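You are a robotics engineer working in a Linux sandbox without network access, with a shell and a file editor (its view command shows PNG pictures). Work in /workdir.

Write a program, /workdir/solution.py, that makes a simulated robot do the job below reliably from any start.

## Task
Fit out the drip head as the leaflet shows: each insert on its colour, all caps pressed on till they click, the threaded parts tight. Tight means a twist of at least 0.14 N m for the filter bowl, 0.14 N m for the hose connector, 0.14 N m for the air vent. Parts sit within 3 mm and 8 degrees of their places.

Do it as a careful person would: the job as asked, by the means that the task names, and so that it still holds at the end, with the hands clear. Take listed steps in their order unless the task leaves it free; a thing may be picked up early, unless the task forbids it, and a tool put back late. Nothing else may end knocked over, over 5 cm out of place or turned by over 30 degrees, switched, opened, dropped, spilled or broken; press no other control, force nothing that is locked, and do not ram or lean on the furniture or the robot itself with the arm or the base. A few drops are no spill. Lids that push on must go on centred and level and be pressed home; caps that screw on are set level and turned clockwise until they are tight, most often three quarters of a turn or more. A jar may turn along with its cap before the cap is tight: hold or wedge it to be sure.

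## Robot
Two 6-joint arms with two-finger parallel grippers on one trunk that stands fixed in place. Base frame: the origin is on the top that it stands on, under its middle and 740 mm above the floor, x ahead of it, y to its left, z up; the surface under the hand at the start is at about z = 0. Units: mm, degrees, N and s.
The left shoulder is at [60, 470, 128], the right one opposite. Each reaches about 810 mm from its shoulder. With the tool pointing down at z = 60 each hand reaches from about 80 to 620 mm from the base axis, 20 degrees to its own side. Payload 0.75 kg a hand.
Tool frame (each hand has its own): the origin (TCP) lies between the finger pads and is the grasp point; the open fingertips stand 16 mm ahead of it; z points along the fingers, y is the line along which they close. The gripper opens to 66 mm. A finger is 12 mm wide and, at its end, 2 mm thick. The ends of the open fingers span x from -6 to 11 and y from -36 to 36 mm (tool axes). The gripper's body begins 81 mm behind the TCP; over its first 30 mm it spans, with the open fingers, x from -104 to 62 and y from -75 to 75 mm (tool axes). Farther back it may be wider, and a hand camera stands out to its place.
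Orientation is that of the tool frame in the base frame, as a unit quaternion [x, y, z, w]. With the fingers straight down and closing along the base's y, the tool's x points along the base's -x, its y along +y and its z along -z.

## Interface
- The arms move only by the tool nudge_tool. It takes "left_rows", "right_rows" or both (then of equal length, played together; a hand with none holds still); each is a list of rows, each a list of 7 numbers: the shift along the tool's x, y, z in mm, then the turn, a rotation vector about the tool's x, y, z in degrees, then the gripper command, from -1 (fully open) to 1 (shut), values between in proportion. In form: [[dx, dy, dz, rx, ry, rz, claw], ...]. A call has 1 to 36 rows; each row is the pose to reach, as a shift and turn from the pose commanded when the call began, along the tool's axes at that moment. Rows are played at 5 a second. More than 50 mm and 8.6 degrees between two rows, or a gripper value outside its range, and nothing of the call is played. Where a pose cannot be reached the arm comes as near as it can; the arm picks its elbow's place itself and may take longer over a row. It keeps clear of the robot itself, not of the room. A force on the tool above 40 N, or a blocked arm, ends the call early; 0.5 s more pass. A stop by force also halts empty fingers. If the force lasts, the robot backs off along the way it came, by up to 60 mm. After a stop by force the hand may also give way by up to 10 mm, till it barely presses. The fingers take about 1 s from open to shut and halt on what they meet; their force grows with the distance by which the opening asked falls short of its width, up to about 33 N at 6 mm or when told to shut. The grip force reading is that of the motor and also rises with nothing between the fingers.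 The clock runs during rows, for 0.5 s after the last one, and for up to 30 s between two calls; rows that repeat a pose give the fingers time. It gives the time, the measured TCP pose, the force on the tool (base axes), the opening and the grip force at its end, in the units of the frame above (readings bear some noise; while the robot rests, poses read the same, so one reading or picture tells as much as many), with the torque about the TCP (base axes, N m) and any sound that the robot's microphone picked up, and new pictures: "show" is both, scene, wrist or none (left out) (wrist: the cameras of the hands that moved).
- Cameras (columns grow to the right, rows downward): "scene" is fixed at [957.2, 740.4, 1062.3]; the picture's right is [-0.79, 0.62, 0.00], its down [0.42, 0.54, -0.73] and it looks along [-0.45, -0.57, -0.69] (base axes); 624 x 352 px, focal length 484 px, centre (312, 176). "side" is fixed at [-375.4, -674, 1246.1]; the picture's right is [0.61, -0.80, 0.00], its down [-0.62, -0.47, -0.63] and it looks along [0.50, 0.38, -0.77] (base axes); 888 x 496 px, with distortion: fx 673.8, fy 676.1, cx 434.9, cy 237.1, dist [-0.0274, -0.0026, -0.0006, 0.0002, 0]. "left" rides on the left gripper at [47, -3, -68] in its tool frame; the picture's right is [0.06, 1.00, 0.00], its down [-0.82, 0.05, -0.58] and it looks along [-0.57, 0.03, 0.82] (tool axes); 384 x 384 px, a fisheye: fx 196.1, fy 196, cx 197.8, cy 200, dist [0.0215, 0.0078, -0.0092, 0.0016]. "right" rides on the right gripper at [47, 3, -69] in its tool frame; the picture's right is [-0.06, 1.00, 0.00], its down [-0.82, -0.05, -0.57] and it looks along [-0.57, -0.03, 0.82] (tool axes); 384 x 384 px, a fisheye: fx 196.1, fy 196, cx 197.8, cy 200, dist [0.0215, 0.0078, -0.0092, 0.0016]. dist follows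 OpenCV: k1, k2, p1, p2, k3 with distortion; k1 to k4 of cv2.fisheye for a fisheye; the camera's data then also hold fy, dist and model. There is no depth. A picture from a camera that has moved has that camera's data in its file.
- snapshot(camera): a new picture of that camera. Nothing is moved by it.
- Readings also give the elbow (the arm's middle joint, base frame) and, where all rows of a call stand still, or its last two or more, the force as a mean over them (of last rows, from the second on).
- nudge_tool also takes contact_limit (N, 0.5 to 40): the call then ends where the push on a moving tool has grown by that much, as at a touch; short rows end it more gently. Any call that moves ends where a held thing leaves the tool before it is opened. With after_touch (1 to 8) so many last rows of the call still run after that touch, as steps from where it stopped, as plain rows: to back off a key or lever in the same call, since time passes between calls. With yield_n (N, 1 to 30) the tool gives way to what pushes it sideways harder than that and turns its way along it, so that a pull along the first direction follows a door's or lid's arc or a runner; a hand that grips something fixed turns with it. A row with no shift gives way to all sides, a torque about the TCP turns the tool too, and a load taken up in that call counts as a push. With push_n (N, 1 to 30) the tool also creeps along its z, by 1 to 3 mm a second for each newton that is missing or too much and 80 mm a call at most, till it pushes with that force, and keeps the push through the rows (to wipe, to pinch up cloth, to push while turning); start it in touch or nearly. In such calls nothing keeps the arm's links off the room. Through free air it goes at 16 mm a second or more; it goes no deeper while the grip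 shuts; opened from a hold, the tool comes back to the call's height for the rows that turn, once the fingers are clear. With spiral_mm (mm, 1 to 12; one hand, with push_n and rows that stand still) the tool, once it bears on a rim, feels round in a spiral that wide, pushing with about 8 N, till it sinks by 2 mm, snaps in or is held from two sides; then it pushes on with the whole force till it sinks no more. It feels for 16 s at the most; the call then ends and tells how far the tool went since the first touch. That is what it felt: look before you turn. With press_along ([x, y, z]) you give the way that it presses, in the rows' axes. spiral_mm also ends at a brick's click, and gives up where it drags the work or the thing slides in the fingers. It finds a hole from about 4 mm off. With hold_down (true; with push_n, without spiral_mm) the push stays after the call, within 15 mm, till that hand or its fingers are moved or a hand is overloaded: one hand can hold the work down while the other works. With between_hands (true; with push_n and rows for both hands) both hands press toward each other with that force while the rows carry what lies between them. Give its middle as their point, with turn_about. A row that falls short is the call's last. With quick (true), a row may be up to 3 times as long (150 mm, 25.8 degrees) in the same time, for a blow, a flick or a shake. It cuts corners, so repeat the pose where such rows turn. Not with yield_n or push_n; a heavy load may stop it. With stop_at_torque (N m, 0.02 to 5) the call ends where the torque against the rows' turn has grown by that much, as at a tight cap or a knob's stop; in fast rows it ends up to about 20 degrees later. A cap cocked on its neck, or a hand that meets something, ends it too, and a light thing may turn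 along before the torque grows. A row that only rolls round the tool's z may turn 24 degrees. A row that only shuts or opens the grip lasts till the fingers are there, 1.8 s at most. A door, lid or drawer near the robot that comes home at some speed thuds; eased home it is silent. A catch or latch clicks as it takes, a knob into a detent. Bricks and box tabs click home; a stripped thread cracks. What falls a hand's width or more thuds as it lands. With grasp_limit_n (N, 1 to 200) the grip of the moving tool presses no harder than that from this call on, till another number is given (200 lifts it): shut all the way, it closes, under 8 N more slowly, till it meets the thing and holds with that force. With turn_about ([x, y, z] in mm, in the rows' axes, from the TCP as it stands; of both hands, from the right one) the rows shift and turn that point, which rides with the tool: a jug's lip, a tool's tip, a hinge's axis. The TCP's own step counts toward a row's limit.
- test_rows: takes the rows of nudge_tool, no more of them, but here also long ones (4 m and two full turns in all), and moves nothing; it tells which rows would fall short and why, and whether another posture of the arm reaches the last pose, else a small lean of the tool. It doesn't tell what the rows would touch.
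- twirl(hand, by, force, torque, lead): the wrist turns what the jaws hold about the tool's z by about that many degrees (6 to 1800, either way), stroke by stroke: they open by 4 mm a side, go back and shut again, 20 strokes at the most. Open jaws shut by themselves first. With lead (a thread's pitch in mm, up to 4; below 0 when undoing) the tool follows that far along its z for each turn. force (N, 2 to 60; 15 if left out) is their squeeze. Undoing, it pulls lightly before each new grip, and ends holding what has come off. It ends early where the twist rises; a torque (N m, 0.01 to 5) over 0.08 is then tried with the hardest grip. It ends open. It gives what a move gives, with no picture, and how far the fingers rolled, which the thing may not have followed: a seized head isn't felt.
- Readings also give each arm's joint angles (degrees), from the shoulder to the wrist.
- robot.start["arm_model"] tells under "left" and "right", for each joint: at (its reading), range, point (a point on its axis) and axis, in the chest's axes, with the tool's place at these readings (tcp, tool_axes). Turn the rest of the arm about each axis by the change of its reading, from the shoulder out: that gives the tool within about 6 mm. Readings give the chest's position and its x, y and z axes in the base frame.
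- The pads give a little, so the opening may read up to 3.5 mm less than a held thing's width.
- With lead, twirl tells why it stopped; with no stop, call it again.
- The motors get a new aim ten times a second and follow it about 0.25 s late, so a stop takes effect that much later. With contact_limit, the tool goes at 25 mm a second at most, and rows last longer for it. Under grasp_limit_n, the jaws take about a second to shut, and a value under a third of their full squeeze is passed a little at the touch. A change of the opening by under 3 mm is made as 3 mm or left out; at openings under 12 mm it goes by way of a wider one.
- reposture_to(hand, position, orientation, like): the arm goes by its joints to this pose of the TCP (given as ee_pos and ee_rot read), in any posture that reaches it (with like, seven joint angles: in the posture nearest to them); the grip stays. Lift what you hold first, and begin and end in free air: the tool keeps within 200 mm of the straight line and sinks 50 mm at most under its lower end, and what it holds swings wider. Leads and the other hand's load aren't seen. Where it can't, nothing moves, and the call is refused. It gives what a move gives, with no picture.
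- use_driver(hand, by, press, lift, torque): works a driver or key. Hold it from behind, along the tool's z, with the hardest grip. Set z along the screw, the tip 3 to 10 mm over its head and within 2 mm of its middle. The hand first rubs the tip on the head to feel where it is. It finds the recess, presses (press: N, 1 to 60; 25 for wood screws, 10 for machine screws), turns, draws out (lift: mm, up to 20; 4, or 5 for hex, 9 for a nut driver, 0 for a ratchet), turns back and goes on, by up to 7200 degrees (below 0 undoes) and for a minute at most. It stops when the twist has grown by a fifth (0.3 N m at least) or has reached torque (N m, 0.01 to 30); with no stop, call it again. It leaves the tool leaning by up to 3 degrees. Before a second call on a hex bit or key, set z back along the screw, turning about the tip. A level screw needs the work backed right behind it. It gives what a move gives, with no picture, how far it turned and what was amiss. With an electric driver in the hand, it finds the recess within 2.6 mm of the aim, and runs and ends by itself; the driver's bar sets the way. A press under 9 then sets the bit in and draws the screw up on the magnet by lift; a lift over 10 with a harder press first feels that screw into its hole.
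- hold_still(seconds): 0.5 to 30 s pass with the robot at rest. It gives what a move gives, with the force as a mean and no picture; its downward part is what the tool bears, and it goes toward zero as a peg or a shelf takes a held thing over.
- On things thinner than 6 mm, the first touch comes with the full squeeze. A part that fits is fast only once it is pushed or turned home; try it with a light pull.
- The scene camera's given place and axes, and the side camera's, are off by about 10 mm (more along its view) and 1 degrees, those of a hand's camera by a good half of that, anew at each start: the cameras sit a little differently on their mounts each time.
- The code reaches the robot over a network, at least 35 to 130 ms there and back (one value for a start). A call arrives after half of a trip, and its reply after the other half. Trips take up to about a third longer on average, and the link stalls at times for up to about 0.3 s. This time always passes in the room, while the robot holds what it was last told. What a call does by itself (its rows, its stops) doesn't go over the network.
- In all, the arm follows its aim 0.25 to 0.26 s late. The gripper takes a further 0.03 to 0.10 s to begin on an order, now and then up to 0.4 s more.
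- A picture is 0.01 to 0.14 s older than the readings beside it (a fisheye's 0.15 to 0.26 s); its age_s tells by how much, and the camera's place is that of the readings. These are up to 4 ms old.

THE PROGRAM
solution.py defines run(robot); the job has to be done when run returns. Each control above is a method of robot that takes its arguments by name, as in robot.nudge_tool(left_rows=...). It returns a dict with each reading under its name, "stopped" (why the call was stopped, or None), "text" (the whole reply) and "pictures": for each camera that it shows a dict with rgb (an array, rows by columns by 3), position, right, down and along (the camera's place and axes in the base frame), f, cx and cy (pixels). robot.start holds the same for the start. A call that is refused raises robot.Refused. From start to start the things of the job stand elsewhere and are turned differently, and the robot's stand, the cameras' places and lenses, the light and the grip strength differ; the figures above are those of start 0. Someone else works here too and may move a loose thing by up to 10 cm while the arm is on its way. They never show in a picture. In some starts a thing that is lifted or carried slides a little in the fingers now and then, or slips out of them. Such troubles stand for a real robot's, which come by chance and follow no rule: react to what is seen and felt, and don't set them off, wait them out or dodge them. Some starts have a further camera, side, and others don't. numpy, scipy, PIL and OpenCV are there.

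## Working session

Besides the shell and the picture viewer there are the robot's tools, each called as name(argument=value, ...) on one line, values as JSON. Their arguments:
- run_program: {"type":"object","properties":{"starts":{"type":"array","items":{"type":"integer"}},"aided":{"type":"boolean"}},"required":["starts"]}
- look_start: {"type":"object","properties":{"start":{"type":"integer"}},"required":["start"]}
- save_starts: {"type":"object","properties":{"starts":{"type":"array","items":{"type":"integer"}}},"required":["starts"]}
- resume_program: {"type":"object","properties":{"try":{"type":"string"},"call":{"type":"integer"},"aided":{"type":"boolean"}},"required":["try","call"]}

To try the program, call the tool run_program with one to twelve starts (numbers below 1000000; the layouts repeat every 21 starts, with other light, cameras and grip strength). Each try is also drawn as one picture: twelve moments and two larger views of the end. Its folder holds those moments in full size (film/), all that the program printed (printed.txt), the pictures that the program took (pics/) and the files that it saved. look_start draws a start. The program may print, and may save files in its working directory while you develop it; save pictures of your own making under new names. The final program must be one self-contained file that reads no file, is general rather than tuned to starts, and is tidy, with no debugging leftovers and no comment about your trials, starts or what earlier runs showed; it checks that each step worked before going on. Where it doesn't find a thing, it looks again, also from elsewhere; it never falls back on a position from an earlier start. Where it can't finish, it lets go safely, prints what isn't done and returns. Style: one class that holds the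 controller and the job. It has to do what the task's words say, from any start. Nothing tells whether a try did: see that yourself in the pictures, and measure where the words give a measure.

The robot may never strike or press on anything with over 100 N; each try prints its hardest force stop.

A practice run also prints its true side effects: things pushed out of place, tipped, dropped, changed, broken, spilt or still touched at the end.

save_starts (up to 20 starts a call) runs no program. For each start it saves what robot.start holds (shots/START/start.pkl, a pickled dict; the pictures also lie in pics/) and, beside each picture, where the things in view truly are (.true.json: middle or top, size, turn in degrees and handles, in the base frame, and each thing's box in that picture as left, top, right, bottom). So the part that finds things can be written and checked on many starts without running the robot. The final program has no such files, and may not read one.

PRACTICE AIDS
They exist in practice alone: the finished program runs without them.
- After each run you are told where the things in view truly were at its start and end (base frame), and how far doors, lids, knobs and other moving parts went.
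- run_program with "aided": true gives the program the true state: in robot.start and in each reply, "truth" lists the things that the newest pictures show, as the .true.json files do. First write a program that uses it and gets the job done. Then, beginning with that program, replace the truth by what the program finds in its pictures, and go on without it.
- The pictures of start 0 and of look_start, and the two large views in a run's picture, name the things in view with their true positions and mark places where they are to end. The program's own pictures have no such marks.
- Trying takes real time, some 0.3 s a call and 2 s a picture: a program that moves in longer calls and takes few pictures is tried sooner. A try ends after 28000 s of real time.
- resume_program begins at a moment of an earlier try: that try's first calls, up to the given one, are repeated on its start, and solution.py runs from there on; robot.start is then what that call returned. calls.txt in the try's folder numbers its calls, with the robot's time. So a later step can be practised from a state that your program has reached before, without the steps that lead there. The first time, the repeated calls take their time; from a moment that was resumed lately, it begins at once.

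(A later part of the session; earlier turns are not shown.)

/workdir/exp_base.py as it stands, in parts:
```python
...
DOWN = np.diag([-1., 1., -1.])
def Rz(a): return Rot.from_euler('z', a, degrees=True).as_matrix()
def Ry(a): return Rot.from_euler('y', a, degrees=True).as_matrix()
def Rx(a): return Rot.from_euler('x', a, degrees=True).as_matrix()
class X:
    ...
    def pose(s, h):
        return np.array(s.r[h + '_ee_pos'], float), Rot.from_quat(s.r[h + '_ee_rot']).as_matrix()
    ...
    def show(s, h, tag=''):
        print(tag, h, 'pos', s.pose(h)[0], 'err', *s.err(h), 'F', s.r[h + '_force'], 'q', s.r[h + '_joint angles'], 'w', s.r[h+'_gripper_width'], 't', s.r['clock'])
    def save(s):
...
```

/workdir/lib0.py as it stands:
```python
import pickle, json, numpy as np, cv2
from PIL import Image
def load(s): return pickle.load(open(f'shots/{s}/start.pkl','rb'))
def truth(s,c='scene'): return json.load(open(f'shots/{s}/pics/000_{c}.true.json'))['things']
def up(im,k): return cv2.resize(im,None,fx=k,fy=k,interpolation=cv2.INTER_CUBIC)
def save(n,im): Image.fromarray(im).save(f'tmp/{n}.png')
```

```bash
cd /workdir; cat > cam.py <<'E'
import numpy as np, cv2
from scipy.spatial.transform import Rotation as Rot
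def project(c, P):
    """camera-frame points -> pixels"""
    x, y, z = P[..., 0], P[..., 1], P[..., 2]
    if c.get('model') == 'fisheye':
        r = np.hypot(x, y) + 1e-9; t = np.arctan2(r, z); k = c['dist']; t2 = t * t
        s = t * (1 + t2 * (k[0] + t2 * (k[1] + t2 * (k[2] + t2 * k[3])))) / r
        a, b = x * s, y * s
    else:
        a, b = x / z, y / z
        if 'dist' in c:
            k1, k2, p1, p2, k3 = c['dist']; r2 = a * a + b * b; s = 1 + r2 * (k1 + r2 * (k2 + r2 * k3))
            a, b = a * s + 2 * p1 * a * b + p2 * (r2 + 2 * a * a), b * s + p1 * (r2 + 2 * b * b) + 2 * p2 * a * b
    return np.stack([c['cx'] + c['f'] * a, c['cy'] + c.get('fy', c['f']) * b], -1)
def rays(c, uv):
    uv = np.asarray(uv, float)
    a, b = (uv[..., 0] - c['cx']) / c['f'], (uv[..., 1] - c['cy']) / c.get('fy', c['f'])
    d = np.hypot(a, b) + 1e-9; t = d.copy(); k = c['dist']
    for _ in range(8):
        t2 = t * t; t = d / (1 + t2 * (k[0] + t2 * (k[1] + t2 * (k[2] + t2 * k[3]))))
    return np.stack([a / d * np.sin(t), b / d * np.sin(t), np.cos(t)], -1)
def cpose(c):
    R = np.array([c['right'], c['down'], c['along']]).T
    return np.array(c['position'], float), Rot.from_matrix(R).as_matrix()
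E
python3 -c "
from lib0 import *
from cam import *
from scipy.optimize import least_squares
np.set_printoptions(precision=2,suppress=True,linewidth=200)
L=pickle.load(open('runs/003_start0/log.pkl','rb'))
print([t for t in L[3][2]['truth']][:4])
import itertools,os
print(os.listdir('runs/003_start0/pics')[10:16])
def corners(t):
    c=np.array(list(itertools.product((-.5,.5),repeat=3)))*t['size']
    return Rot.from_euler('z',t['yaw'],degrees=True).apply(c)+t['centre']
for s in (0,21,42,63,1,2,3,4,5):
  for h in ('left','right','side'):
    c=load(s)['pictures'][h]; T=[t for t in truth(s,h) if 'box' in t and t['tilt']==0]
    if len(T)<4: continue
    p,R=cpose(c)
    def f(x):
        o=[]
        for t in T:
            uv=project(c,(corners(t)-p-x[:3])@(Rot.from_rotvec(x[3:],degrees=True).as_matrix()@R))
            o+=list(np.r_[uv.min(0),uv.max(0)]-t['box'])
        return np.array(o)
    r=least_squares(f,np.zeros(6),loss='soft_l1')
    print(s,h,len(T),r.x,r.fun.std().round(2),r.fun.reshape(-1,4).mean(0))
"
```

```text
[{'name': 'red flow insert', 'centre': [263.0, -17.0, 29.0], 'size': [12.0, 12.0, 34.0], 'yaw': 163.0, 'tilt': 0, 'foot_top_z': [12.0, 46.0]}, {'name': 'blue flow insert', 'centre': [280.0, -430.0, 17.0], 'size': [12.0, 12.0, 34.0], 'yaw': 118.0, 'tilt': 0, 'foot_top_z': [0.0, 34.0]}, {'name': 'yellow flow insert', 'centre': [126.0, -188.0, 17.0], 'size': [12.0, 12.0, 34.0], 'yaw': -77.0, 'tilt': 0, 'foot_top_z': [0.0, 34.0]}, {'name': 'yellow flow insert', 'centre': [510.0, -130.0, 17.0], 'size': [12.0, 12.0, 34.0], 'yaw': -77.0, 'tilt': 0, 'foot_top_z': [0.0, 34.0]}]
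['000_left.png', '003_left.json', '008_left.png', '022_right.png', '006_left.json', '010_left.json']
0 left 9 [-5.07  3.39  1.53 -1.26 -0.27 -2.48] 3.02 [ 0.25  0.97 -0.87  0.18]
0 right 13 [-2.    1.19 12.18 -0.85  1.02 -2.48] 3.34 [-0.95  0.08  0.77  0.78]
0 side 13 [ 1.44  8.36 21.22 -0.5   0.65 -0.05] 2.21 [-1.29 -2.19  1.91  1.46]
21 left 10 [-4.11 -1.32  3.92 -1.22 -0.97 -2.73] 3.79 [-0.32  0.43  0.04  0.65]
21 right 12 [ 2.3   6.67 -1.44 -0.39  0.78 -2.97] 3.08 [-1.32 -0.84  0.71  1.13]
21 side 13 [ 1.15  4.8  36.88  0.8   0.06  0.34] 1.88 [-1.16 -1.88  1.35  1.14]
42 left 6 [ 7.17  8.65 -3.75 -0.25  0.02 -2.31] 2.31 [-1.42 -0.59 -0.31  1.06]
42 right 12 [ 6.    0.65 -0.67 -1.79  0.95 -2.48] 2.57 [-1.36 -0.65  0.66  1.21]
42 side 16 [ 5.33  0.59  8.    0.31 -0.64 -0.41] 2.96 [-2.07 -3.26  2.14  2.02]
63 left 14 [ 2.35 -4.79 10.54 -0.43  1.6  -3.29] 5.0 [-1.5  -1.36  1.32  0.25]
63 right 14 [-8.23 -1.75  2.35 -0.67 -0.85 -2.94] 2.72 [-0.53 -1.13  0.48  0.93]
63 side 16 [-24.36   6.28  52.67  -0.42  -1.7    0.37] 2.02 [-1.61 -1.94  1.28  1.45]
1 left 13 [ 4.52 -7.7  -8.54 -0.95 -1.45  4.23] 5.62 [-1.17 -2.65  1.54  0.84]
1 right 15 [10.87 -4.65  5.62  0.34  3.24  2.9 ] 3.99 [ 0.14  0.96 -0.96 -1.1 ]
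1 side 16 [-25.8   -7.99  33.42   0.98  -1.9   -0.74] 2.91 [-2.03 -2.93  1.49  1.8 ]
2 left 11 [13.46  0.86  8.11 -3.31  0.9  -2.76] 2.27 [-0.65  1.   -0.06 -0.09]
2 right 15 [-9.78  9.62  4.02  3.79 -2.6  -2.7 ] 3.03 [-0.09  0.06 -0.12 -0.07]
2 side 16 [  5.87 -30.93  33.37   1.79   0.2   -0.03] 2.38 [-1.77 -2.16  1.36  1.68]
3 right 15 [ -5.41 -14.54  15.01   1.24   1.72   2.45] 3.23 [-0.93  0.23  0.1   0.36]
3 side 16 [ 1.93  1.77  4.1  -0.02  0.03  0.55] 2.53 [-1.8  -2.86  1.77  1.63]
4 right 15 [ 4.41  0.9  -3.33  1.38 -0.09  1.27] 3.3 [-1.28 -1.29  1.63  1.44]
4 side 14 [-9.61  6.16 19.76  0.04 -0.44  0.32] 2.56 [-2.13 -1.71  1.51  0.83]
5 right 15 [-14.62   6.37  10.11  -2.4   -1.54  -2.  ] 2.43 [ 0.5   0.22 -0.1  -0.33]
5 side 16 [  2.83 -12.55  22.44   0.55  -0.84   0.16] 2.55 [-1.92 -2.7   1.62  1.77]
```

```bash
cd /workdir; python3 -c "
from lib0 import *
from cam import *
np.set_printoptions(precision=1,suppress=True,linewidth=200)
L=pickle.load(open('runs/003_start0/log.pkl','rb'))
def tri(obs):
    A=np.zeros((3,3));b=np.zeros(3)
    for i,uv in obs:
        c=list(L[i][2]['pictures'].values())[0]; p,R=cpose(c); d=R@rays(c,np.array(uv)/1.4)
        M=np.eye(3)-np.outer(d,d);A+=M;b+=M@p
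    return np.linalg.solve(A,b)
print('y',tri([(2,(340,131)),(3,(351,152)),(4,(1187-1076,134))]))
print('r',tri([(2,(256,128)),(3,(227,149)),(4,(1112-1076,150))]))
print('b',tri([(2,(176,131)),(3,(111,161))]))
print('fr',tri([(2,(333,214)),(3,(333,272)),(4,(1202-1076,234))]))
print('ins top',tri([(2,(306,65)),(3,(841-538,49)),(4,(1139-1076,72))]))
print('stud near',tri([(2,(518,161)),(4,(1469-1076,120)),(5,(253,644-538))]))
print('stud far',tri([(2,(492,244)),(5,(253,795-538)),(7,(795-538,944-538))]))
print('spigot top',tri([(4,(1314-1076,192)),(5,(97,745-538)),(7,(701-538,937-538))]))
print('screw',tri([(2,(515,124)),(4,(1482-1076,75)),(5,(298,594-538))]))
a=L[3][2]['pictures']['left']['rgb'][60:240,100:384]; b=L[5][2]['pictures']['left']['rgb'][20:200,0:284]
save('a',np.vstack([up((255*(a/255.)**.6).astype(np.uint8),4),up((255*(b/255.)**.6).astype(np.uint8),4)]))
"
```

```text
y [304.2   5.7  37.6]
r [305.4 -43.6  43.3]
b [304.4 -86.1  55.8]
fr [359.5   7.2  39.8]
ins top [267.  -18.1  44.4]
stud near [295.5 137.   50.5]
stud far [361.8 142.4  49.4]
spigot top [333.5  76.2  65.1]
screw [267.  155.   18.7]
```

View /workdir/tmp/a.png

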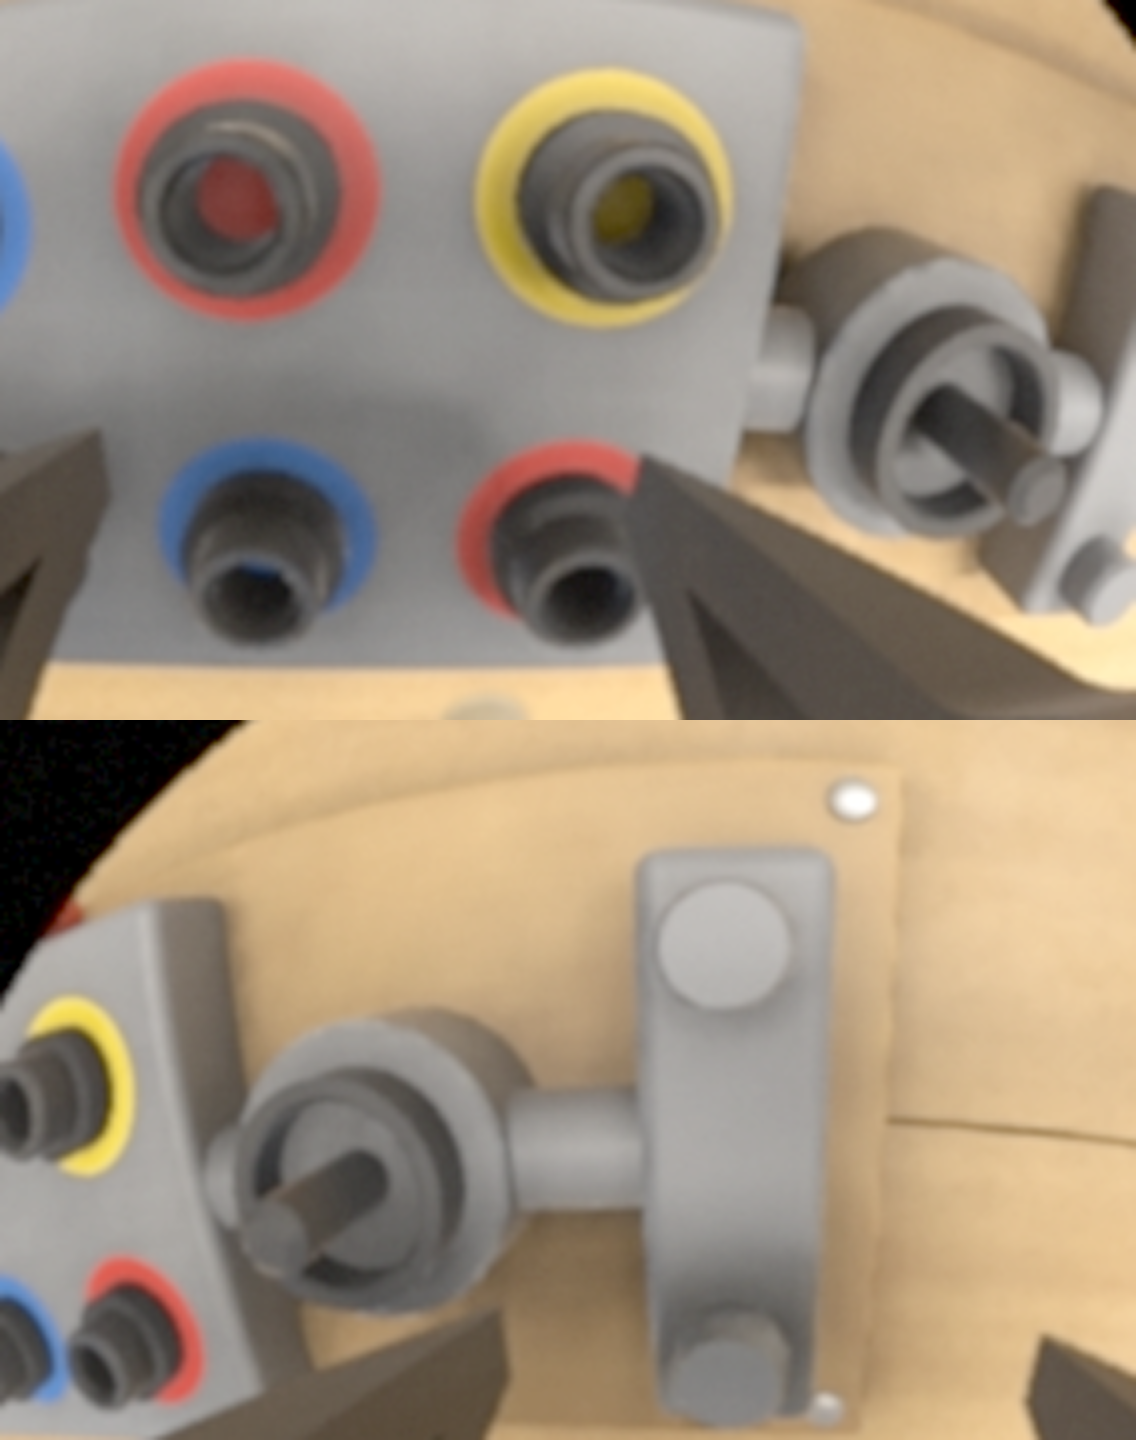

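```bash
cd /workdir; cat > kin2.py <<'E'
import numpy as np
from scipy.spatial.transform import Rotation as Rot
def _r(ax,a):
    c,s=np.cos(np.radians(a)),np.sin(np.radians(a))
    return np.array([[c,-s,0],[s,c,0],[0,0,1]]) if ax=='z' else np.array([[c,0,s],[0,1,0],[-s,0,c]])
SH={'left':np.array([60.,470,128]),'right':np.array([60.,-470,128])}
LINK=[np.zeros(3),np.array([59.55,0,300]),np.array([0,0,300.]),np.zeros(3),np.zeros(3),np.array([0,0,199.8])]
def qof(r,h):
    q=np.array(r[h+'_joint angles'],float)[[0,1,3,4,5,6]]
    return q*[-1,1,1,-1,1,-1] if h=='left' else q
def fk(h,q,jac=False):
    p=SH[h].copy(); R=np.eye(3); A=[];P=[]
    for ax,a,l in zip('zyyzyz',q,LINK):
        A.append(R[:,2 if ax=='z' else 1]); P.append(p)
        R=R@_r(ax,a); p=p+R@l
    if jac:
        A=np.array(A); P=np.array(P)
        return p,R,np.vstack([np.cross(A,p-P).T,A.T]),P
    return p,R
def ik(h,p,R,near=None):
    w=p-199.8*R[:,2]-SH[h]
    q1=np.degrees(np.arctan2(w[1],w[0])); r=np.hypot(w[0],w[1]); D=np.hypot(r,w[2])
    L1=np.hypot(59.55,300); L2=300; al=np.degrees(np.arctan2(59.55,300))
    c=(D*D-L1*L1-L2*L2)/(2*L1*L2)
    if abs(c)>1: return None
    e=np.arccos(c); q4=np.degrees(e)+al
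    q2=np.degrees(np.arctan2(r,w[2])-np.arctan2(L2*np.sin(e),L1+L2*np.cos(e)))-al
    M=(_r('z',q1)@_r('y',q2+q4)).T@R
    q6=np.degrees(np.arccos(np.clip(M[2,2],-1,1))); q5=np.degrees(np.arctan2(M[1,2],M[0,2])); q7=np.degrees(np.arctan2(M[2,1],-M[2,0]))
    return np.array([q1,q2,q4,q5,q6,q7])
E
python3 -c "
from lib0 import *
from kin2 import *
np.set_printoptions(precision=2,suppress=True,linewidth=200)
L=pickle.load(open('runs/003_start0/log.pkl','rb'))
for l in L[1:27:5]:
    r=l[2]; h='left' if 'left_rows' in l[1] else 'right'
    Rm=Rot.from_quat(r[h+'_ee_rot']).as_matrix(); pm=np.array(r[h+'_ee_pos'])
    print(fk(h,qof(r,h))[0]-pm, ik(h,pm,Rm)-qof(r,h))
"
cat exp_base.py kin2.py > solution.py; cat >> solution.py <<'E'
def aim(h,p,yaw=0,pitch=0,roll=0):
    d=np.array(p)-SH[h]; a=np.degrees(np.arctan2(d[1],d[0]))
    return Rz(a+yaw)@Rx(roll)@Ry(-pitch)@DOWN
def ok(h,p,R):
    q=ik(h,np.array(p,float),R)
    return q is not None and q[2]>28 and q[2]<165 and q[1]<65 and q[4]<122 and abs(q[5])<170
def run(robot):
    x = X(robot); t=time.time()
    rng=np.random.default_rng(int(robot.start['left_ee_pos'][0]*10))
    T=robot.start['truth']
    def go(h,p,R,tag,**k):
        r=x.go(h,p,R,step=45,show='wrist',hold=1,tag=tag,**k)
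        x.log[-1][1]['cmd']=x.cmd[h]
        for key in r:
            if 'reach' in key or 'short' in key: print(tag,key); x.cmd[h]=x.pose(h)
    try:
        x.go('left',[300,400,260],DOWN); x.go('right',[300,-380,260],DOWN)
        for h,sg in (('left',1),('right',-1)):
            go(h,[330,sg*120,200],aim(h,[330,sg*120,200],sg*30),'over')
            n=0
            while n<14:
                p=[rng.uniform(270,390),rng.uniform(-60,170) if sg>0 else rng.uniform(-190,30),rng.uniform(105,170)]
                R=aim(h,p,rng.uniform(-50,80)*sg,rng.uniform(-5,30),rng.uniform(-8,8))
                if ok(h,p,R): go(h,p,R,'head'); n+=1
            for t_ in [t_ for t_ in T if (t_['centre'][1]>0)==(sg>0)][:7]:
                p=np.array(t_['centre'])+[0,0,70]; p[2]=max(p[2],105); R=aim(h,p,0,rng.uniform(0,20))
                if ok(h,p,R) and p[0]<470 and np.hypot(*(p-SH[h])[:2])>200 and np.hypot(*p[:2])>170: go(h,p,R,'part')
            p=[300,sg*330,150]; R=aim(h,p,0,-10)
            go(h,p,R,'finger')
            for g in (-.2,.2,.65,1): go(h,p,R,'finger',grip=g)
            x.go(h,[300,sg*380,260],DOWN,grip=-1)
        print('real',time.time()-t,x.r['clock'],time.ctime())
    finally:
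        x.save()
E
```

```text
[-0.06  0.01 -0.05] [-0.02  0.2  -0.42  0.07  0.2  -0.  ]
[-0.11  0.49 -0.24] [-0.04  0.01 -0.07  0.02 -0.04 -0.13]
[-0.13 -0.08 -0.23] [-0.   -0.01 -0.03  0.05  0.01 -0.03]
[-0.43  0.18 -0.16] [-0.01  0.03 -0.06 -0.01 -0.05 -0.07]
[-0.07  0.4   0.23] [-0.04  0.05 -0.03 -0.04  0.05  0.04]
[ 0.06 -0.27 -0.74] [ 0.03 -0.04 -0.07 -0.01  0.01  0.08]
```

run_program(starts=[1,8,13], aided=true)

```text
start 1: the program ran to its end; ended at 95 s after 52 calls; force stops 0; side effects: none; picture: runs/004_start1/film.png
truly, at the start (base frame, mm): red flow insert middle [136.0, -90.0, 17.0], turned 170.0 degrees; blue flow insert middle [384.0, -219.0, 17.0], turned -105.0 degrees; yellow flow insert middle [266.0, -438.0, 17.0], turned 170.0 degrees; yellow flow insert middle [229.0, 34.0, 17.0], turned -12.0 degrees; red flow insert middle [440.0, -334.0, 17.0], turned -50.0 degrees; blue flow insert middle [370.0, -348.0, 17.0], turned 24.0 degrees; filter screen middle [136.0, 44.0, 28.0], turned 157.0 degrees; clear outlet cap middle [212.0, -137.0, 21.0], turned 1.0 degrees; clear outlet cap middle [338.0, -279.0, 21.0], turned 29.0 degrees; blanking cap middle [492.0, -46.0, 8.0], turned 87.0 degrees; clear outlet cap middle [498.0, -394.0, 21.0], turned 180.0 degrees; clear outlet cap middle [482.0, 70.0, 21.0], turned 119.0 degrees; clear outlet cap middle [146.0, -137.0, 21.0], turned 178.0 degrees; clear outlet cap middle [386.0, -440.0, 21.0], turned -145.0 degrees; blanking cap middle [417.0, -270.0, 8.0], turned 115.0 degrees; filter bowl middle [431.0, 157.0, 33.0], turned -21.0 degrees
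truly, at the end (base frame, mm): red flow insert middle [136.0, -90.0, 17.0], turned 170.0 degrees; blue flow insert middle [384.0, -219.0, 17.0], turned -105.0 degrees; yellow flow insert middle [266.0, -438.0, 17.0], turned 170.0 degrees; yellow flow insert middle [229.0, 34.0, 17.0], turned -12.0 degrees; red flow insert middle [440.0, -334.0, 17.0], turned -50.0 degrees; blue flow insert middle [370.0, -348.0, 17.0], turned 24.0 degrees; filter screen middle [136.0, 44.0, 28.0], turned 157.0 degrees; clear outlet cap middle [212.0, -137.0, 21.0], turned 1.0 degrees; clear outlet cap middle [338.0, -279.0, 21.0], turned 29.0 degrees; blanking cap middle [492.0, -46.0, 8.0], turned 87.0 degrees; clear outlet cap middle [498.0, -394.0, 21.0], turned 180.0 degrees; clear outlet cap middle [482.0, 70.0, 21.0], turned 119.0 degrees; clear outlet cap middle [146.0, -137.0, 21.0], turned 178.0 degrees; clear outlet cap middle [386.0, -440.0, 21.0], turned -145.0 degrees; blanking cap middle [417.0, -270.0, 8.0], turned 115.0 degrees; filter bowl middle [431.0, 157.0, 33.0], turned -21.0 degrees
real 180.1405749320984 95.4 Thu Dec 24 10:23:35 2026

start 8: the program ran to its end; ended at 111 s after 53 calls; force stops 0; side effects: none; picture: runs/004_start8/film.png
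truly, at the start (base frame, mm): red flow insert middle [429.0, -51.0, 17.0], turned 128.0 degrees; blue flow insert middle [405.0, -394.0, 17.0], turned 49.0 degrees; yellow flow insert middle [217.0, -162.0, 17.0], turned -64.0 degrees; yellow flow insert middle [169.0, -106.0, 17.0], turned 158.0 degrees; red flow insert middle [223.0, -107.0, 17.0], turned -54.0 degrees; blue flow insert middle [287.0, -437.0, 17.0], turned 91.0 degrees; filter screen middle [277.0, 227.0, 28.0], turned 45.0 degrees; clear outlet cap middle [160.0, -153.0, 21.0], turned 104.0 degrees; clear outlet cap middle [422.0, -270.0, 21.0], turned -82.0 degrees; blanking cap middle [481.0, -384.0, 8.0], turned -55.0 degrees; clear outlet cap middle [386.0, -452.0, 21.0], turned -159.0 degrees; clear outlet cap middle [452.0, -148.0, 21.0], turned 9.0 degrees; clear outlet cap middle [458.0, -90.0, 21.0], turned 79.0 degrees; clear outlet cap middle [584.0, -402.0, 21.0], turned -154.0 degrees; blanking cap middle [228.0, -494.0, 8.0], turned -125.0 degrees; filter bowl middle [199.0, 86.0, 33.0], turned 91.0 degrees
truly, at the end (base frame, mm): red flow insert middle [429.0, -51.0, 17.0], turned 128.0 degrees; blue flow insert middle [405.0, -394.0, 17.0], turned 49.0 degrees; yellow flow insert middle [217.0, -162.0, 17.0], turned -64.0 degrees; yellow flow insert middle [169.0, -106.0, 17.0], turned 158.0 degrees; red flow insert middle [223.0, -107.0, 17.0], turned -54.0 degrees; blue flow insert middle [287.0, -437.0, 17.0], turned 91.0 degrees; filter screen middle [277.0, 227.0, 28.0], turned 45.0 degrees; clear outlet cap middle [160.0, -153.0, 21.0], turned 104.0 degrees; clear outlet cap middle [422.0, -270.0, 21.0], turned -82.0 degrees; blanking cap middle [481.0, -384.0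, 8.0], turned -55.0 degrees; clear outlet cap middle [386.0, -452.0, 21.0], turned -159.0 degrees; clear outlet cap middle [452.0, -148.0, 21.0], turned 9.0 degrees; clear outlet cap middle [458.0, -90.0, 21.0], turned 79.0 degrees; clear outlet cap middle [584.0, -402.0, 21.0], turned -154.0 degrees; blanking cap middle [228.0, -494.0, 8.0], turned -125.0 degrees; filter bowl middle [199.0, 86.0, 33.0], turned 91.0 degrees
real 196.03310918807983 110.5 Thu Dec 24 10:23:51 2026

start 13: the program ran to its end; ended at 90 s after 48 calls; force stops 0; side effects: none; picture: runs/004_start13/film.png
truly, at the start (base frame, mm): red flow insert middle [102.0, -54.0, 17.0], turned 14.0 degrees; blue flow insert middle [187.0, -566.0, 17.0], turned -101.0 degrees; yellow flow insert middle [395.0, -516.0, 17.0], turned 85.0 degrees; yellow flow insert middle [100.0, -340.0, 6.0], turned 142.0 degrees; red flow insert middle [91.0, 10.0, 17.0], turned 88.0 degrees; blue flow insert middle [197.0, -340.0, 6.0], turned 11.0 degrees; filter screen middle [10.0, 95.0, 28.0], turned 159.0 degrees; clear outlet cap middle [129.0, -272.0, 21.0], turned -126.0 degrees; clear outlet cap middle [192.0, -239.0, 21.0], turned -51.0 degrees; blanking cap middle [409.0, -378.0, 8.0], turned -25.0 degrees; clear outlet cap middle [374.0, -219.0, 21.0], turned -179.0 degrees; clear outlet cap middle [356.0, -331.0, 21.0], turned -127.0 degrees; clear outlet cap middle [512.0, -423.0, 21.0], turned 72.0 degrees; clear outlet cap middle [439.0, -118.0, 21.0], turned 55.0 degrees; blanking cap middle [342.0, -518.0, 8.0], turned -4.0 degrees; filter bowl middle [432.0, 294.0, 33.0], turned -35.0 degrees
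truly, at the end (base frame, mm): red flow insert middle [102.0, -54.0, 17.0], turned 14.0 degrees; blue flow insert middle [187.0, -566.0, 17.0], turned -101.0 degrees; yellow flow insert middle [395.0, -516.0, 17.0], turned 85.0 degrees; yellow flow insert middle [100.0, -340.0, 6.0], turned 142.0 degrees; red flow insert middle [91.0, 10.0, 17.0], turned 88.0 degrees; blue flow insert middle [197.0, -340.0, 6.0], turned 11.0 degrees; filter screen middle [10.0, 95.0, 28.0], turned 159.0 degrees; clear outlet cap middle [129.0, -272.0, 21.0], turned -126.0 degrees; clear outlet cap middle [192.0, -239.0, 21.0], turned -51.0 degrees; blanking cap middle [409.0, -378.0, 8.0], turned -25.0 degrees; clear outlet cap middle [374.0, -219.0, 21.0], turned -179.0 degrees; clear outlet cap middle [356.0, -331.0, 21.0], turned -127.0 degrees; clear outlet cap middle [512.0, -423.0, 21.0], turned 72.0 degrees; clear outlet cap middle [439.0, -118.0, 21.0], turned 55.0 degrees; blanking cap middle [342.0, -518.0, 8.0], turned -4.0 degrees; filter bowl middle [432.0, 294.0, 33.0], turned -35.0 degrees
real 171.78187322616577 89.9 Thu Dec 24 10:23:27 2026
```

```bash
cd /workdir; ls runs; tail -n 3 runs/*/printed.txt | cut -c1-150
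```

```text
003_start0
004_start1
004_start13
004_start8
==> runs/003_start0/printed.txt <==
real 58.35489845275879
dict_keys(['stopped', 'text', 'taken', 'truth', 'pictures']) taken
dict_keys(['stopped', 'text', 'right hand would fall short', 'truth', 'pictures']) right hand would fall short: row 2, 3 (row 2: the arm would meet th

==> runs/004_start1/printed.txt <==
real 180.1405749320984 95.4 Thu Dec 24 10:23:35 2026

==> runs/004_start13/printed.txt <==
real 171.78187322616577 89.9 Thu Dec 24 10:23:27 2026

==> runs/004_start8/printed.txt <==
real 196.03310918807983 110.5 Thu Dec 24 10:23:51 2026
```

```bash
cd /workdir
cat > fit0.py <<'E'
import numpy as np, cv2, pickle
from cam import *
from scipy.ndimage import map_coordinates
COL=dict(wood=(225,172,100),board=(205,150,90),grey=(128,122,116),dark=(60,55,50),red=(205,55,45),blue=(50,90,170),yellow=(225,185,45),sock=(95,90,85))
RINGS=[['plain','blue','red','yellow'],['yellow','plain','blue','red']]
G0=dict(gx=27.5,gy=50.,ring=18.5,zb=38.,zr=38.5,r1=12.5,z1=48.,r2=10.,z2=58.,rh=7.5,bx=58.,by0=-105.,by1=105.,rb=2.,
        sy=146.,sr=27.,sz=38.,tr=20.,tz=48.,ti=17.,pr=5.5,pz=66.,ty=209.,tx=48.,tw=14.,tzz=38.,ux=34.,ur=10.,uz=50.,uy=209.,z0=12.)
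def model(g):
    cyl=[];box=[]
    for i in range(2):
        for j in range(4):
            x,y=(2*i-1)*g['gx'],(j-1.5)*g['gy']; c=RINGS[i][j]
            cyl+=[(x,y,g['ring'],g['zb'],g['zr'],'dark' if c=='plain' else c),(x,y,g['r1'],g['zr'],g['z1'],'dark'),(x,y,g['r2'],g['z1'],g['z2'],'dark')]
    cyl+=[(0,g['sy'],g['sr'],g['z0'],g['sz'],'grey'),(0,g['sy'],g['tr'],g['sz'],g['tz'],'sock'),(0,g['sy'],g['pr'],g['tz'],g['pz'],'sock')]
    cyl+=[(s*g['ux'],g['uy'],g['ur'],g['tzz'],g['uz'],'grey') for s in (-1,1)]
    box=[((-g['bx'],g['by0'],g['z0']),(g['bx'],g['by1'],g['zb']),'grey'),((-g['tx'],g['ty']-g['tw'],g['z0']),(g['tx'],g['ty']+g['tw'],g['tzz']),'grey'),((-9,100,16),(9,200,34),'grey')]
    return cyl,box
def cast(o,D,cyl,box):
    C=np.array([c[:5] for c in cyl]); n=len(D)
    ox,oy=o[0]-C[:,0],o[1]-C[:,1]
    a=(D[:,0]**2+D[:,1]**2)[:,None]+1e-12; b=D[:,:1]*ox+D[:,1:2]*oy; q=b*b-a*(ox*ox+oy*oy-C[:,2]**2)
    s=np.sqrt(np.maximum(q,0)); t0,t1=(-b-s)/a,(-b+s)/a
    u0,u1=(C[:,3]-o[2])/D[:,2:],(C[:,4]-o[2])/D[:,2:]; u0,u1=np.minimum(u0,u1),np.maximum(u0,u1)
    tin=np.maximum(t0,u0); hit=(q>0)&(tin<np.minimum(t1,u1))&(tin>0)
    T=[np.where(hit,tin,np.inf)]; top=[u0>t0]
    for lo,hi,_ in box:
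        v0,v1=(np.array(lo)-o)/D,(np.array(hi)-o)/D; m=np.minimum(v0,v1); tin=m.max(1)
        T.append(np.where((tin<np.maximum(v0,v1).min(1))&(tin>0),tin,np.inf)[:,None]); top.append((m.argmax(1)==2)[:,None])
    T.append(np.full((n,1),1e5)); top.append(np.ones((n,1),bool))
    T=np.hstack(T); k=T.argmin(1); i=np.arange(n)
    return T[i,k],k,np.hstack(top)[i,k]
def samples(o,cyl,box,rb):
    P=[];T=[];K=[]
    for k,(x,y,r,z0,z1,c) in enumerate(cyl):
        n=40 if k<24 and k%3==0 or k in(24,25,27,28) else 24
        a=np.arange(n)*2*np.pi/n; e=np.c_[np.cos(a),np.sin(a),0*a]; t=np.c_[-np.sin(a),np.cos(a),0*a]
        for z in ([z1] if z1-z0<2.5 else [z0,z1]):
            P.append(e*r+[x,y,z]);T.append(t);K+=[k]*n
        if z1-z0>2.5:
            d=np.array([o[0]-x,o[1]-y]); L=np.linalg.norm(d); b=np.arccos(min(r/L,1)); a0=np.arctan2(d[1],d[0])
            for s in (-1,1):
                z=np.linspace(z0,z1,6)[1:-1]; P.append(np.c_[0*z+x+r*np.cos(a0+s*b),0*z+y+r*np.sin(a0+s*b),z]);T.append(np.tile([0,0,1.],(4,1)));K+=[k]*4
    for k,(lo,hi,_) in enumerate(box[:2]):
        lo=np.array(lo)+rb;hi=np.array(hi)-rb
        for ax in range(2):
            n=[[24,44],[24,6]][k][ax]; u=np.linspace(lo[ax]+2,hi[ax]-2,n)
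            for s,v in ((-1,lo[1-ax]),(1,hi[1-ax])):
                for sz,z in ((-1,lo[2]),(1,hi[2])):
                    p=np.zeros((n,3));p[:,ax]=u;p[:,1-ax]=v;p[:,2]=z;t=np.eye(3)[ax]
                    nn=np.cross(p-o,t);nn/=np.linalg.norm(nn,axis=1)[:,None]; nn*=np.sign(nn[:,1-ax]*s+nn[:,2]*sz)[:,None]
                    P.append(p+rb*nn);T.append(np.tile(t,(n,1)));K+=[len(cyl)+k]*n
    return np.vstack(P),np.vstack(T),np.array(K)
def prep(rgb):
    f=cv2.GaussianBlur(rgb.astype(np.float32),(0,0),.5)
    m=(f[...,0]>1.12*f[...,1])&(f[...,1]>1.2*f[...,2])&(f[...,0]>100)
    return f*(np.array(COL['wood'])/np.median(f[m],0)).astype(np.float32)
def fingermask(rgbs):
    g=np.max([r.max(2) for r in rgbs],0); m=(g<120).astype(np.uint8)
    return cv2.dilate(m,np.ones((7,7),np.uint8))>0
def assoc(c,im,mask,o,R,g,rng):
    cyl,box=model(g); P,T,K=samples(o,cyl,box,g['rb'])
    uv=project(c,(P-o)@R); t=project(c,(P+.1*T-o)@R)-uv; n=np.c_[-t[:,1],t[:,0]]; n/=np.linalg.norm(n,axis=1)[:,None]
    ok=(np.hypot(*(uv-[c['cx'],c['cy']]).T)<205)&(uv.min(1)>4)&(uv.max(1)<379)
    I=np.flatnonzero(ok); I=I[~mask[uv[I,1].astype(int),uv[I,0].astype(int)]]
    cols=np.array([COL[s[-1]] for s in cyl+box]+[COL['board']],float)
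    d=np.linalg.norm(P[I]-o,axis=1); H=[cast(o,rays(c,uv[I]+s*n[I])@R.T,cyl,box) for s in (-.6,.6,-2.2,2.2)]
    cc=[cols[h[1]]*np.where(h[2],1,.72)[:,None] for h in H]
    own=((H[0][1]==K[I])&(abs(H[0][0]-d)<6))|((H[1][1]==K[I])&(abs(H[1][0]-d)<6))
    box_=K[I]>=len(cyl); own|=box_&((H[0][1]==K[I])|(H[1][1]==K[I]))&(np.minimum(H[0][0],H[1][0])>d-8)
    w=cc[3]-cc[2]; mag=np.linalg.norm(w,axis=1)
    keep=own&(mag>20)&(np.linalg.norm(cc[1]-cc[3],axis=1)<1+300*box_)&(np.linalg.norm(cc[0]-cc[2],axis=1)<1+300*box_)&(~box_|(mag>80))
    I=I[keep]; w=w[keep]/mag[keep,None]; mag=mag[keep]
    s=np.arange(-rng-1,rng+1.01,.5); X=(uv[I,None]+s[None,:,None]*n[I,None]).astype(np.float32)
    pr=(cv2.remap(im,X[...,0],X[...,1],cv2.INTER_LINEAR,borderMode=cv2.BORDER_REPLICATE)*w[:,None]).sum(2)
    gr=pr[:,4:]-pr[:,:-4]; s=s[2:-2]
    j=(gr*np.exp(-.5*(s/rng)**2))[:,1:-1].argmax(1)+1; i=np.arange(len(j))
    a,b,e=gr[i,j-1],gr[i,j],gr[i,j+1]; good=(b>=a)&(b>=e)&(b>.2*mag)&(b>7)
    off=s[j]+.25*(a-e)/np.minimum(a-2*b+e,-1e-6)
    I=I[good]
    return I,uv[I]+off[good,None]*n[I],n[I],K[I],np.minimum(b[good]/40,1)
def posefit(c,im,mask,o,R,g,ranges=(10,8,6,4,3,2,2)):
    for rng in ranges:
        I,U,N,K,W=assoc(c,im,mask,o,R,g,rng); P=samples(o,*model(g),g['rb'])[0][I]
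        for it in range(3):
            def f(x): return ((project(c,(P-o-x[:3])@(Rot.from_rotvec(x[3:]/100).as_matrix()@R))-U)*N).sum(1)
            r=f(np.zeros(6)); J=np.array([(f(e*.01)-r)/.01 for e in np.eye(6)]).T
            w=W/(1+(r/(rng/4))**2); x=-np.linalg.solve(J.T@(J*w[:,None])+np.eye(6)*.02*rng,J.T@(w*r))
            o=o+x[:3];R=Rot.from_rotvec(x[3:]/100).as_matrix()@R
    return o,R,np.median(abs(r)),len(r)
def coarse(c,im,o,R,g,span=60):
    l=np.log(im+8); a=l[...,0]-l[...,1]; b=l[...,1]-l[...,2]
    M=dict(red=(a>.6)&(b<.5),blue=(b<-.25),yellow=(b>.95)&(a<.28),grey=(abs(a)<.13)&(abs(b)<.2)&(im[...,1]>65)&(im[...,1]<190))
    M={k:cv2.GaussianBlur(v.astype(np.float32),(0,0),2) for k,v in M.items()}
    pts=[];lab=[]
    for i in range(2):
        for j in range(4):
            x,y=(2*i-1)*g['gx'],(j-1.5)*g['gy']
            pts.append((x,y+22,38));lab.append('grey')
            if RINGS[i][j]!='plain':
                for t in np.arange(8)*np.pi/4: pts.append((x+15.5*np.cos(t),y+15.5*np.sin(t),38));lab.append(RINGS[i][j])
    for x in (-40,-15,15,40): pts.append((x,209,38));lab.append('grey')
    pts=np.array(pts);lab=np.array(lab);best=(-1,)
    d=np.arange(-span,span+1,3.); S=np.stack(np.meshgrid(d,d,[0.]),-1).reshape(-1,3)
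    for yaw in np.arange(-16,17,2.):
        Q=Rot.from_euler('z',yaw,degrees=True).as_matrix()
        uv=project(c,((pts@Q.T)[None]+S[:,None]-o)@R).astype(np.float32)
        sc=sum(cv2.remap(M[k],uv[:,lab==k,0].copy(),uv[:,lab==k,1].copy(),cv2.INTER_LINEAR).sum(1) for k in M)
        if sc.max()>best[0]: best=(sc.max(),S[sc.argmax()],Q)
    return best
def overlay(c,im,mask,o,R,g,k=2):
    I,U,N,K,W=assoc(c,im,mask,o,R,g,2); P=samples(o,*model(g),g['rb'])[0][I]; uv=project(c,(P-o)@R)
    v=cv2.resize((255*(np.clip(im,0,255)/255)**.7).astype(np.uint8),None,fx=k,fy=k,interpolation=cv2.INTER_CUBIC)
    for p,u in zip(uv,U):
        cv2.circle(v,tuple(((p+.5)*k-.5).round().astype(int)),1,(0,255,0) if np.linalg.norm(p-u)<.6 else (255,0,255),-1)
    return v
E
cat > t1.py <<'E'
from fit0 import *
from lib0 import save
np.set_printoptions(precision=1,suppress=True,linewidth=200)
V=[]
for run in ('003_start0','004_start1','004_start8','004_start13'):
    L=pickle.load(open(f'runs/{run}/log.pkl','rb'))
    for h in ('left','right'):
        ims=[(i,l) for i,l in enumerate(L) if i and h in l[2].get('pictures',{}) and l[2].get(h+'_gripper_width',0)>64]
        mask=fingermask([l[2]['pictures'][h]['rgb'] for i,l in ims])
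        for i,l in ims:
            if not(l[0].endswith(('head','over')) or run.endswith('t0') and i in(1,2,3,4,5,6,23,24,25,26)): continue
            c=l[2]['pictures'][h]; im=prep(c['rgb']); o,R=cpose(c); o=o-[325,-68,0]
            sc,S,Q=coarse(c,im,o,R,G0)
            o2,R2,e,n=posefit(c,im,mask,Q.T@(o-S),Q.T@R,G0)
            V.append(dict(run=run,h=h,i=i,c=c,im=im,mask=mask,o=o2,R=R2,e=e,n=n,l=l))
        print(run,h,[(round(v['e'],2),v['n']) for v in V if v['run']==run and v['h']==h].__repr__().replace('np.float64',''))
pickle.dump(V,open('tmp/V.pkl','wb'))
a=[overlay(v['c'],v['im'],v['mask'],v['o'],v['R'],G0)[:560] for v in (V[2],V[4],V[14],V[30])]
save('a',np.vstack([np.hstack(a[:2]),np.hstack(a[2:])]))
E
time python3 t1.py
```

```text
003_start0 left [((0.28), 418), ((0.37), 448), ((0.37), 304), ((0.25), 246), ((0.24), 154), ((0.34), 285)]
003_start0 right [((0.36), 471), ((0.35), 372), ((0.44), 444), ((0.36), 507)]
004_start1 left [((0.41), 324), ((0.39), 259), ((0.38), 350), ((0.4), 336), ((0.37), 262), ((0.4), 212), ((0.38), 388), ((0.47), 384), ((0.41), 416), ((0.39), 491), ((0.52), 290), ((0.47), 391), ((0.55), 350), ((0.33), 374), ((0.29), 399)]
004_start1 right [((0.28), 417), ((0.42), 540), ((0.47), 506), ((0.36), 510), ((0.48), 458), ((0.41), 563), ((0.45), 468), ((0.41), 500), ((0.37), 462), ((0.46), 486), ((0.36), 293), ((0.43), 422), ((0.38), 606), ((0.4), 618), ((0.38), 262)]
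004_start8 left [((0.45), 251), ((0.41), 470), ((0.42), 474), ((0.37), 448), ((0.43), 280), ((0.43), 436), ((0.22), 349), ((0.4), 408), ((0.38), 391), ((0.47), 408), ((0.45), 485), ((0.22), 403), ((0.37), 453), ((0.5), 394), ((0.4), 433)]
004_start8 right [((0.3), 441), ((0.4), 377), ((0.44), 542), ((0.42), 351), ((0.48), 331), ((0.42), 257), ((0.45), 417), ((0.36), 501), ((0.52), 159), ((0.43), 498), ((0.44), 382), ((0.45), 529), ((0.4), 529), ((0.38), 440), ((0.43), 574)]
004_start13 left [((0.71), 101), ((0.24), 48), ((0.17), 88), ((0.55), 94), ((0.51), 106), ((0.4), 95), ((0.41), 95), ((0.47), 81), ((0.5), 106), ((0.33), 119), ((0.44), 50), ((0.53), 49), ((0.39), 154), ((0.25), 123), ((0.45), 125)]
004_start13 right [((0.18), 172), ((0.43), 34), ((0.21), 128), ((0.37), 162), ((0.5), 134), ((0.38), 177), ((0.46), 41), ((0.5), 122), ((0.32), 41), ((0.41), 109), ((0.44), 50), ((0.47), 62), ((0.42), 180), ((0.2), 147), ((0.22), 184)]
real	0m40.139s
user	0m33.648s
sys	0m6.466s
```

View /workdir/tmp/a.png

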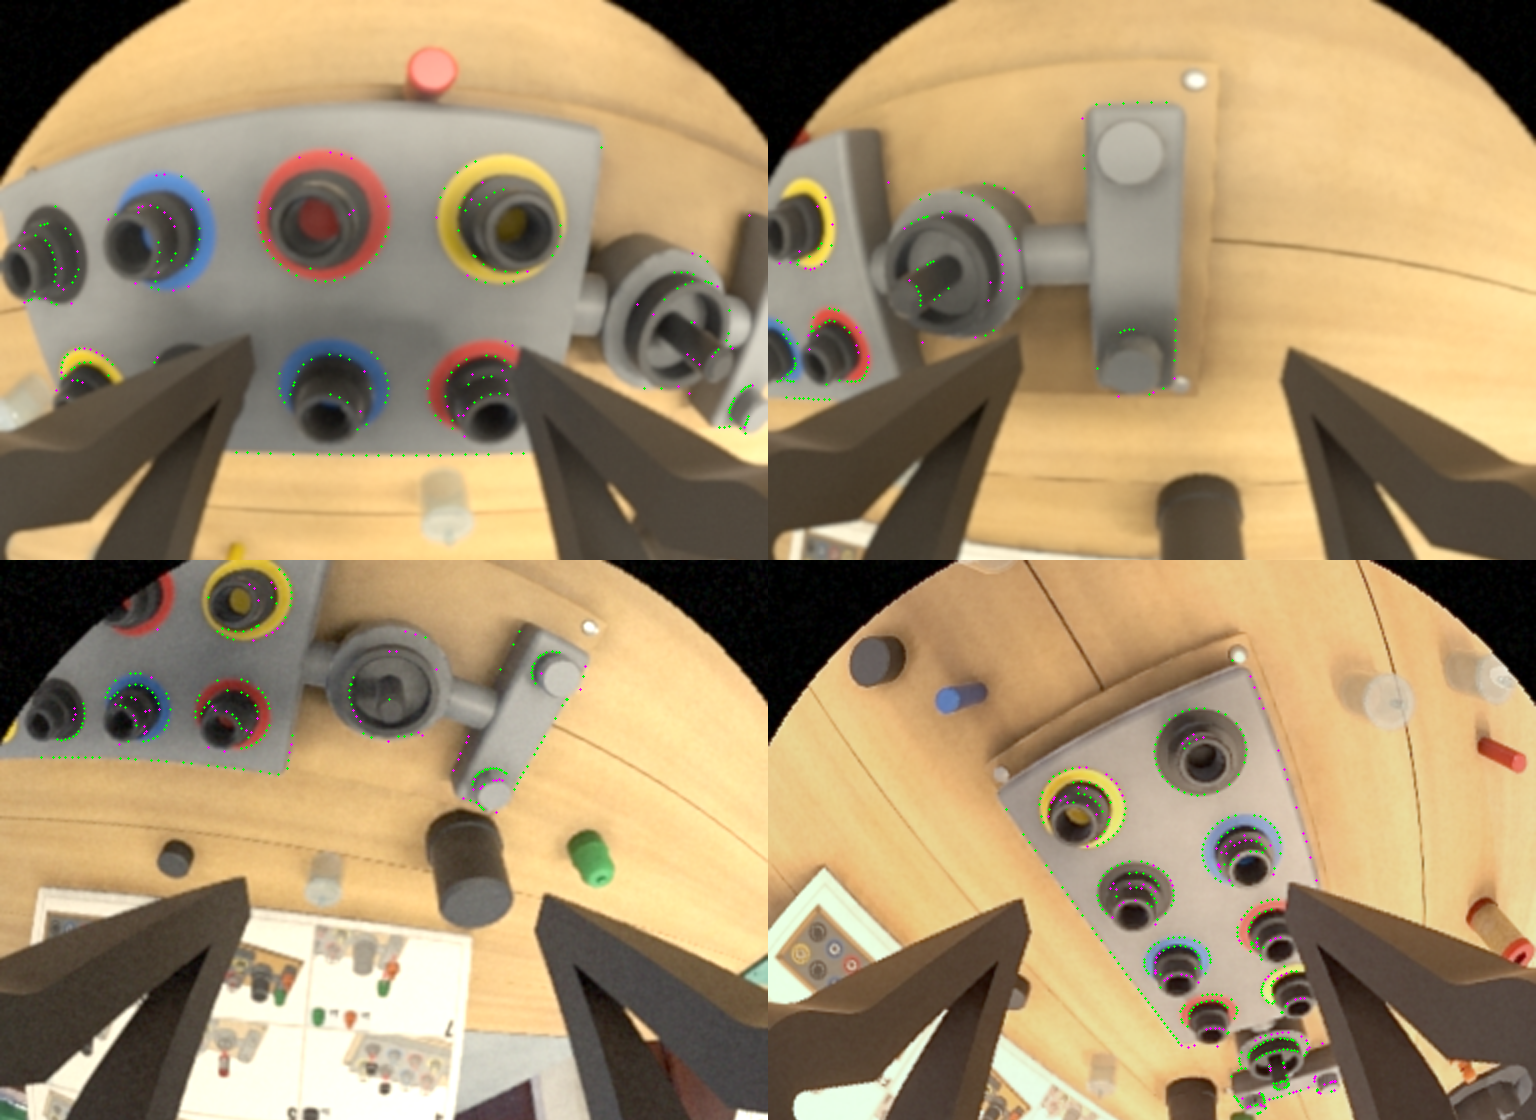

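```bash
cd /workdir; cat > t2.py <<'E'
from fit0 import *
from lib0 import save
np.set_printoptions(precision=1,suppress=True,linewidth=200)
V=pickle.load(open('tmp/V.pkl','rb'))
g=dict(G0); g.update(z1=50,z2=62,by0=-103,by1=103)
for v in V:
    if v['run'].endswith('13'):
        c=v['c'];o,R=cpose(c); o=o-[300,-130,0]; sc,S,Q=coarse(c,v['im'],o,R,g,75); v['o'],v['R']=Q.T@(o-S),Q.T@R
        v['o'],v['R'],v['e'],v['n']=posefit(c,v['im'],v['mask'],v['o'],v['R'],g)
keys=[k for k in g if k not in('gy','zb','ti','rh','z0','rb')]
for outer,rng in enumerate((5,4,4,3,3,2,2,2,2,2)):
    A=np.zeros((len(keys),)*2);b=np.zeros(len(keys));es=[]
    for v in V:
        c=v['c']; v['o'],v['R'],v['e'],v['n']=posefit(c,v['im'],v['mask'],v['o'],v['R'],g,(rng,))
        if v['n']<200: continue
        o,R=v['o'],v['R']; I,U,N,K,W=assoc(c,v['im'],v['mask'],o,R,g,rng)
        def f(P,x=np.zeros(6)): return ((project(c,(P-o-x[:3])@(Rot.from_rotvec(x[3:]/100).as_matrix()@R))-U)*N).sum(1)
        P=samples(o,*model(g),g['rb'])[0][I]; r=f(P); Jp=np.array([(f(P,e*.01)-r)/.01 for e in np.eye(6)]).T
        Jg=np.array([(f(samples(o,*model({**g,k:g[k]+.01}),g['rb'])[0][I])-r)/.01 for k in keys]).T
        w=np.sqrt(W/(1+(r/(rng/4))**2))[:,None]; Jp*=w;Jg*=w; es.append(np.median(abs(r))); r=r*w[:,0]
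        Jg-=Jp@np.linalg.lstsq(Jp,Jg,rcond=None)[0]; A+=Jg.T@Jg;b+=Jg.T@r
    d=-np.linalg.solve(A+np.eye(len(keys))*.5,b)
    for k,x in zip(keys,d): g[k]+=x*1.3
    print(outer,len(es),np.mean(es).round(3))
print({k:round(float(v),1) for k,v in g.items()})
pickle.dump((V,g),open('tmp/V2.pkl','wb'))
a=[overlay(v['c'],v['im'],v['mask'],v['o'],v['R'],g)[:560] for v in (V[2],V[4],V[14],V[90])]
save('a',np.vstack([np.hstack(a[:2]),np.hstack(a[2:])]))
E
time python3 t2.py
```

```text
0 94 0.65
1 94 0.332
2 94 0.305
3 91 0.21
4 91 0.2
5 89 0.159
6 89 0.155
7 89 0.155
8 89 0.154
9 90 0.154
{'gx': 28.0, 'gy': 50.0, 'ring': 18.5, 'zb': 38.0, 'zr': 39.1, 'r1': 13.3, 'z1': 46.1, 'r2': 9.7, 'z2': 55.6, 'rh': 7.5, 'bx': 59.7, 'by0': -101.5, 'by1': 103.4, 'rb': 2.0, 'sy': 143.2, 'sr': 27.9, 'sz': 38.0, 'tr': 20.4, 'tz': 48.9, 'ti': 17.0, 'pr': 5.8, 'pz': 66.1, 'ty': 208.8, 'tx': 50.1, 'tw': 14.7, 'tzz': 36.7, 'ux': 34.1, 'ur': 8.8, 'uz': 50.0, 'uy': 208.5, 'z0': 12.0}
real	2m21.046s
user	3m29.295s
sys	0m3.333s
```

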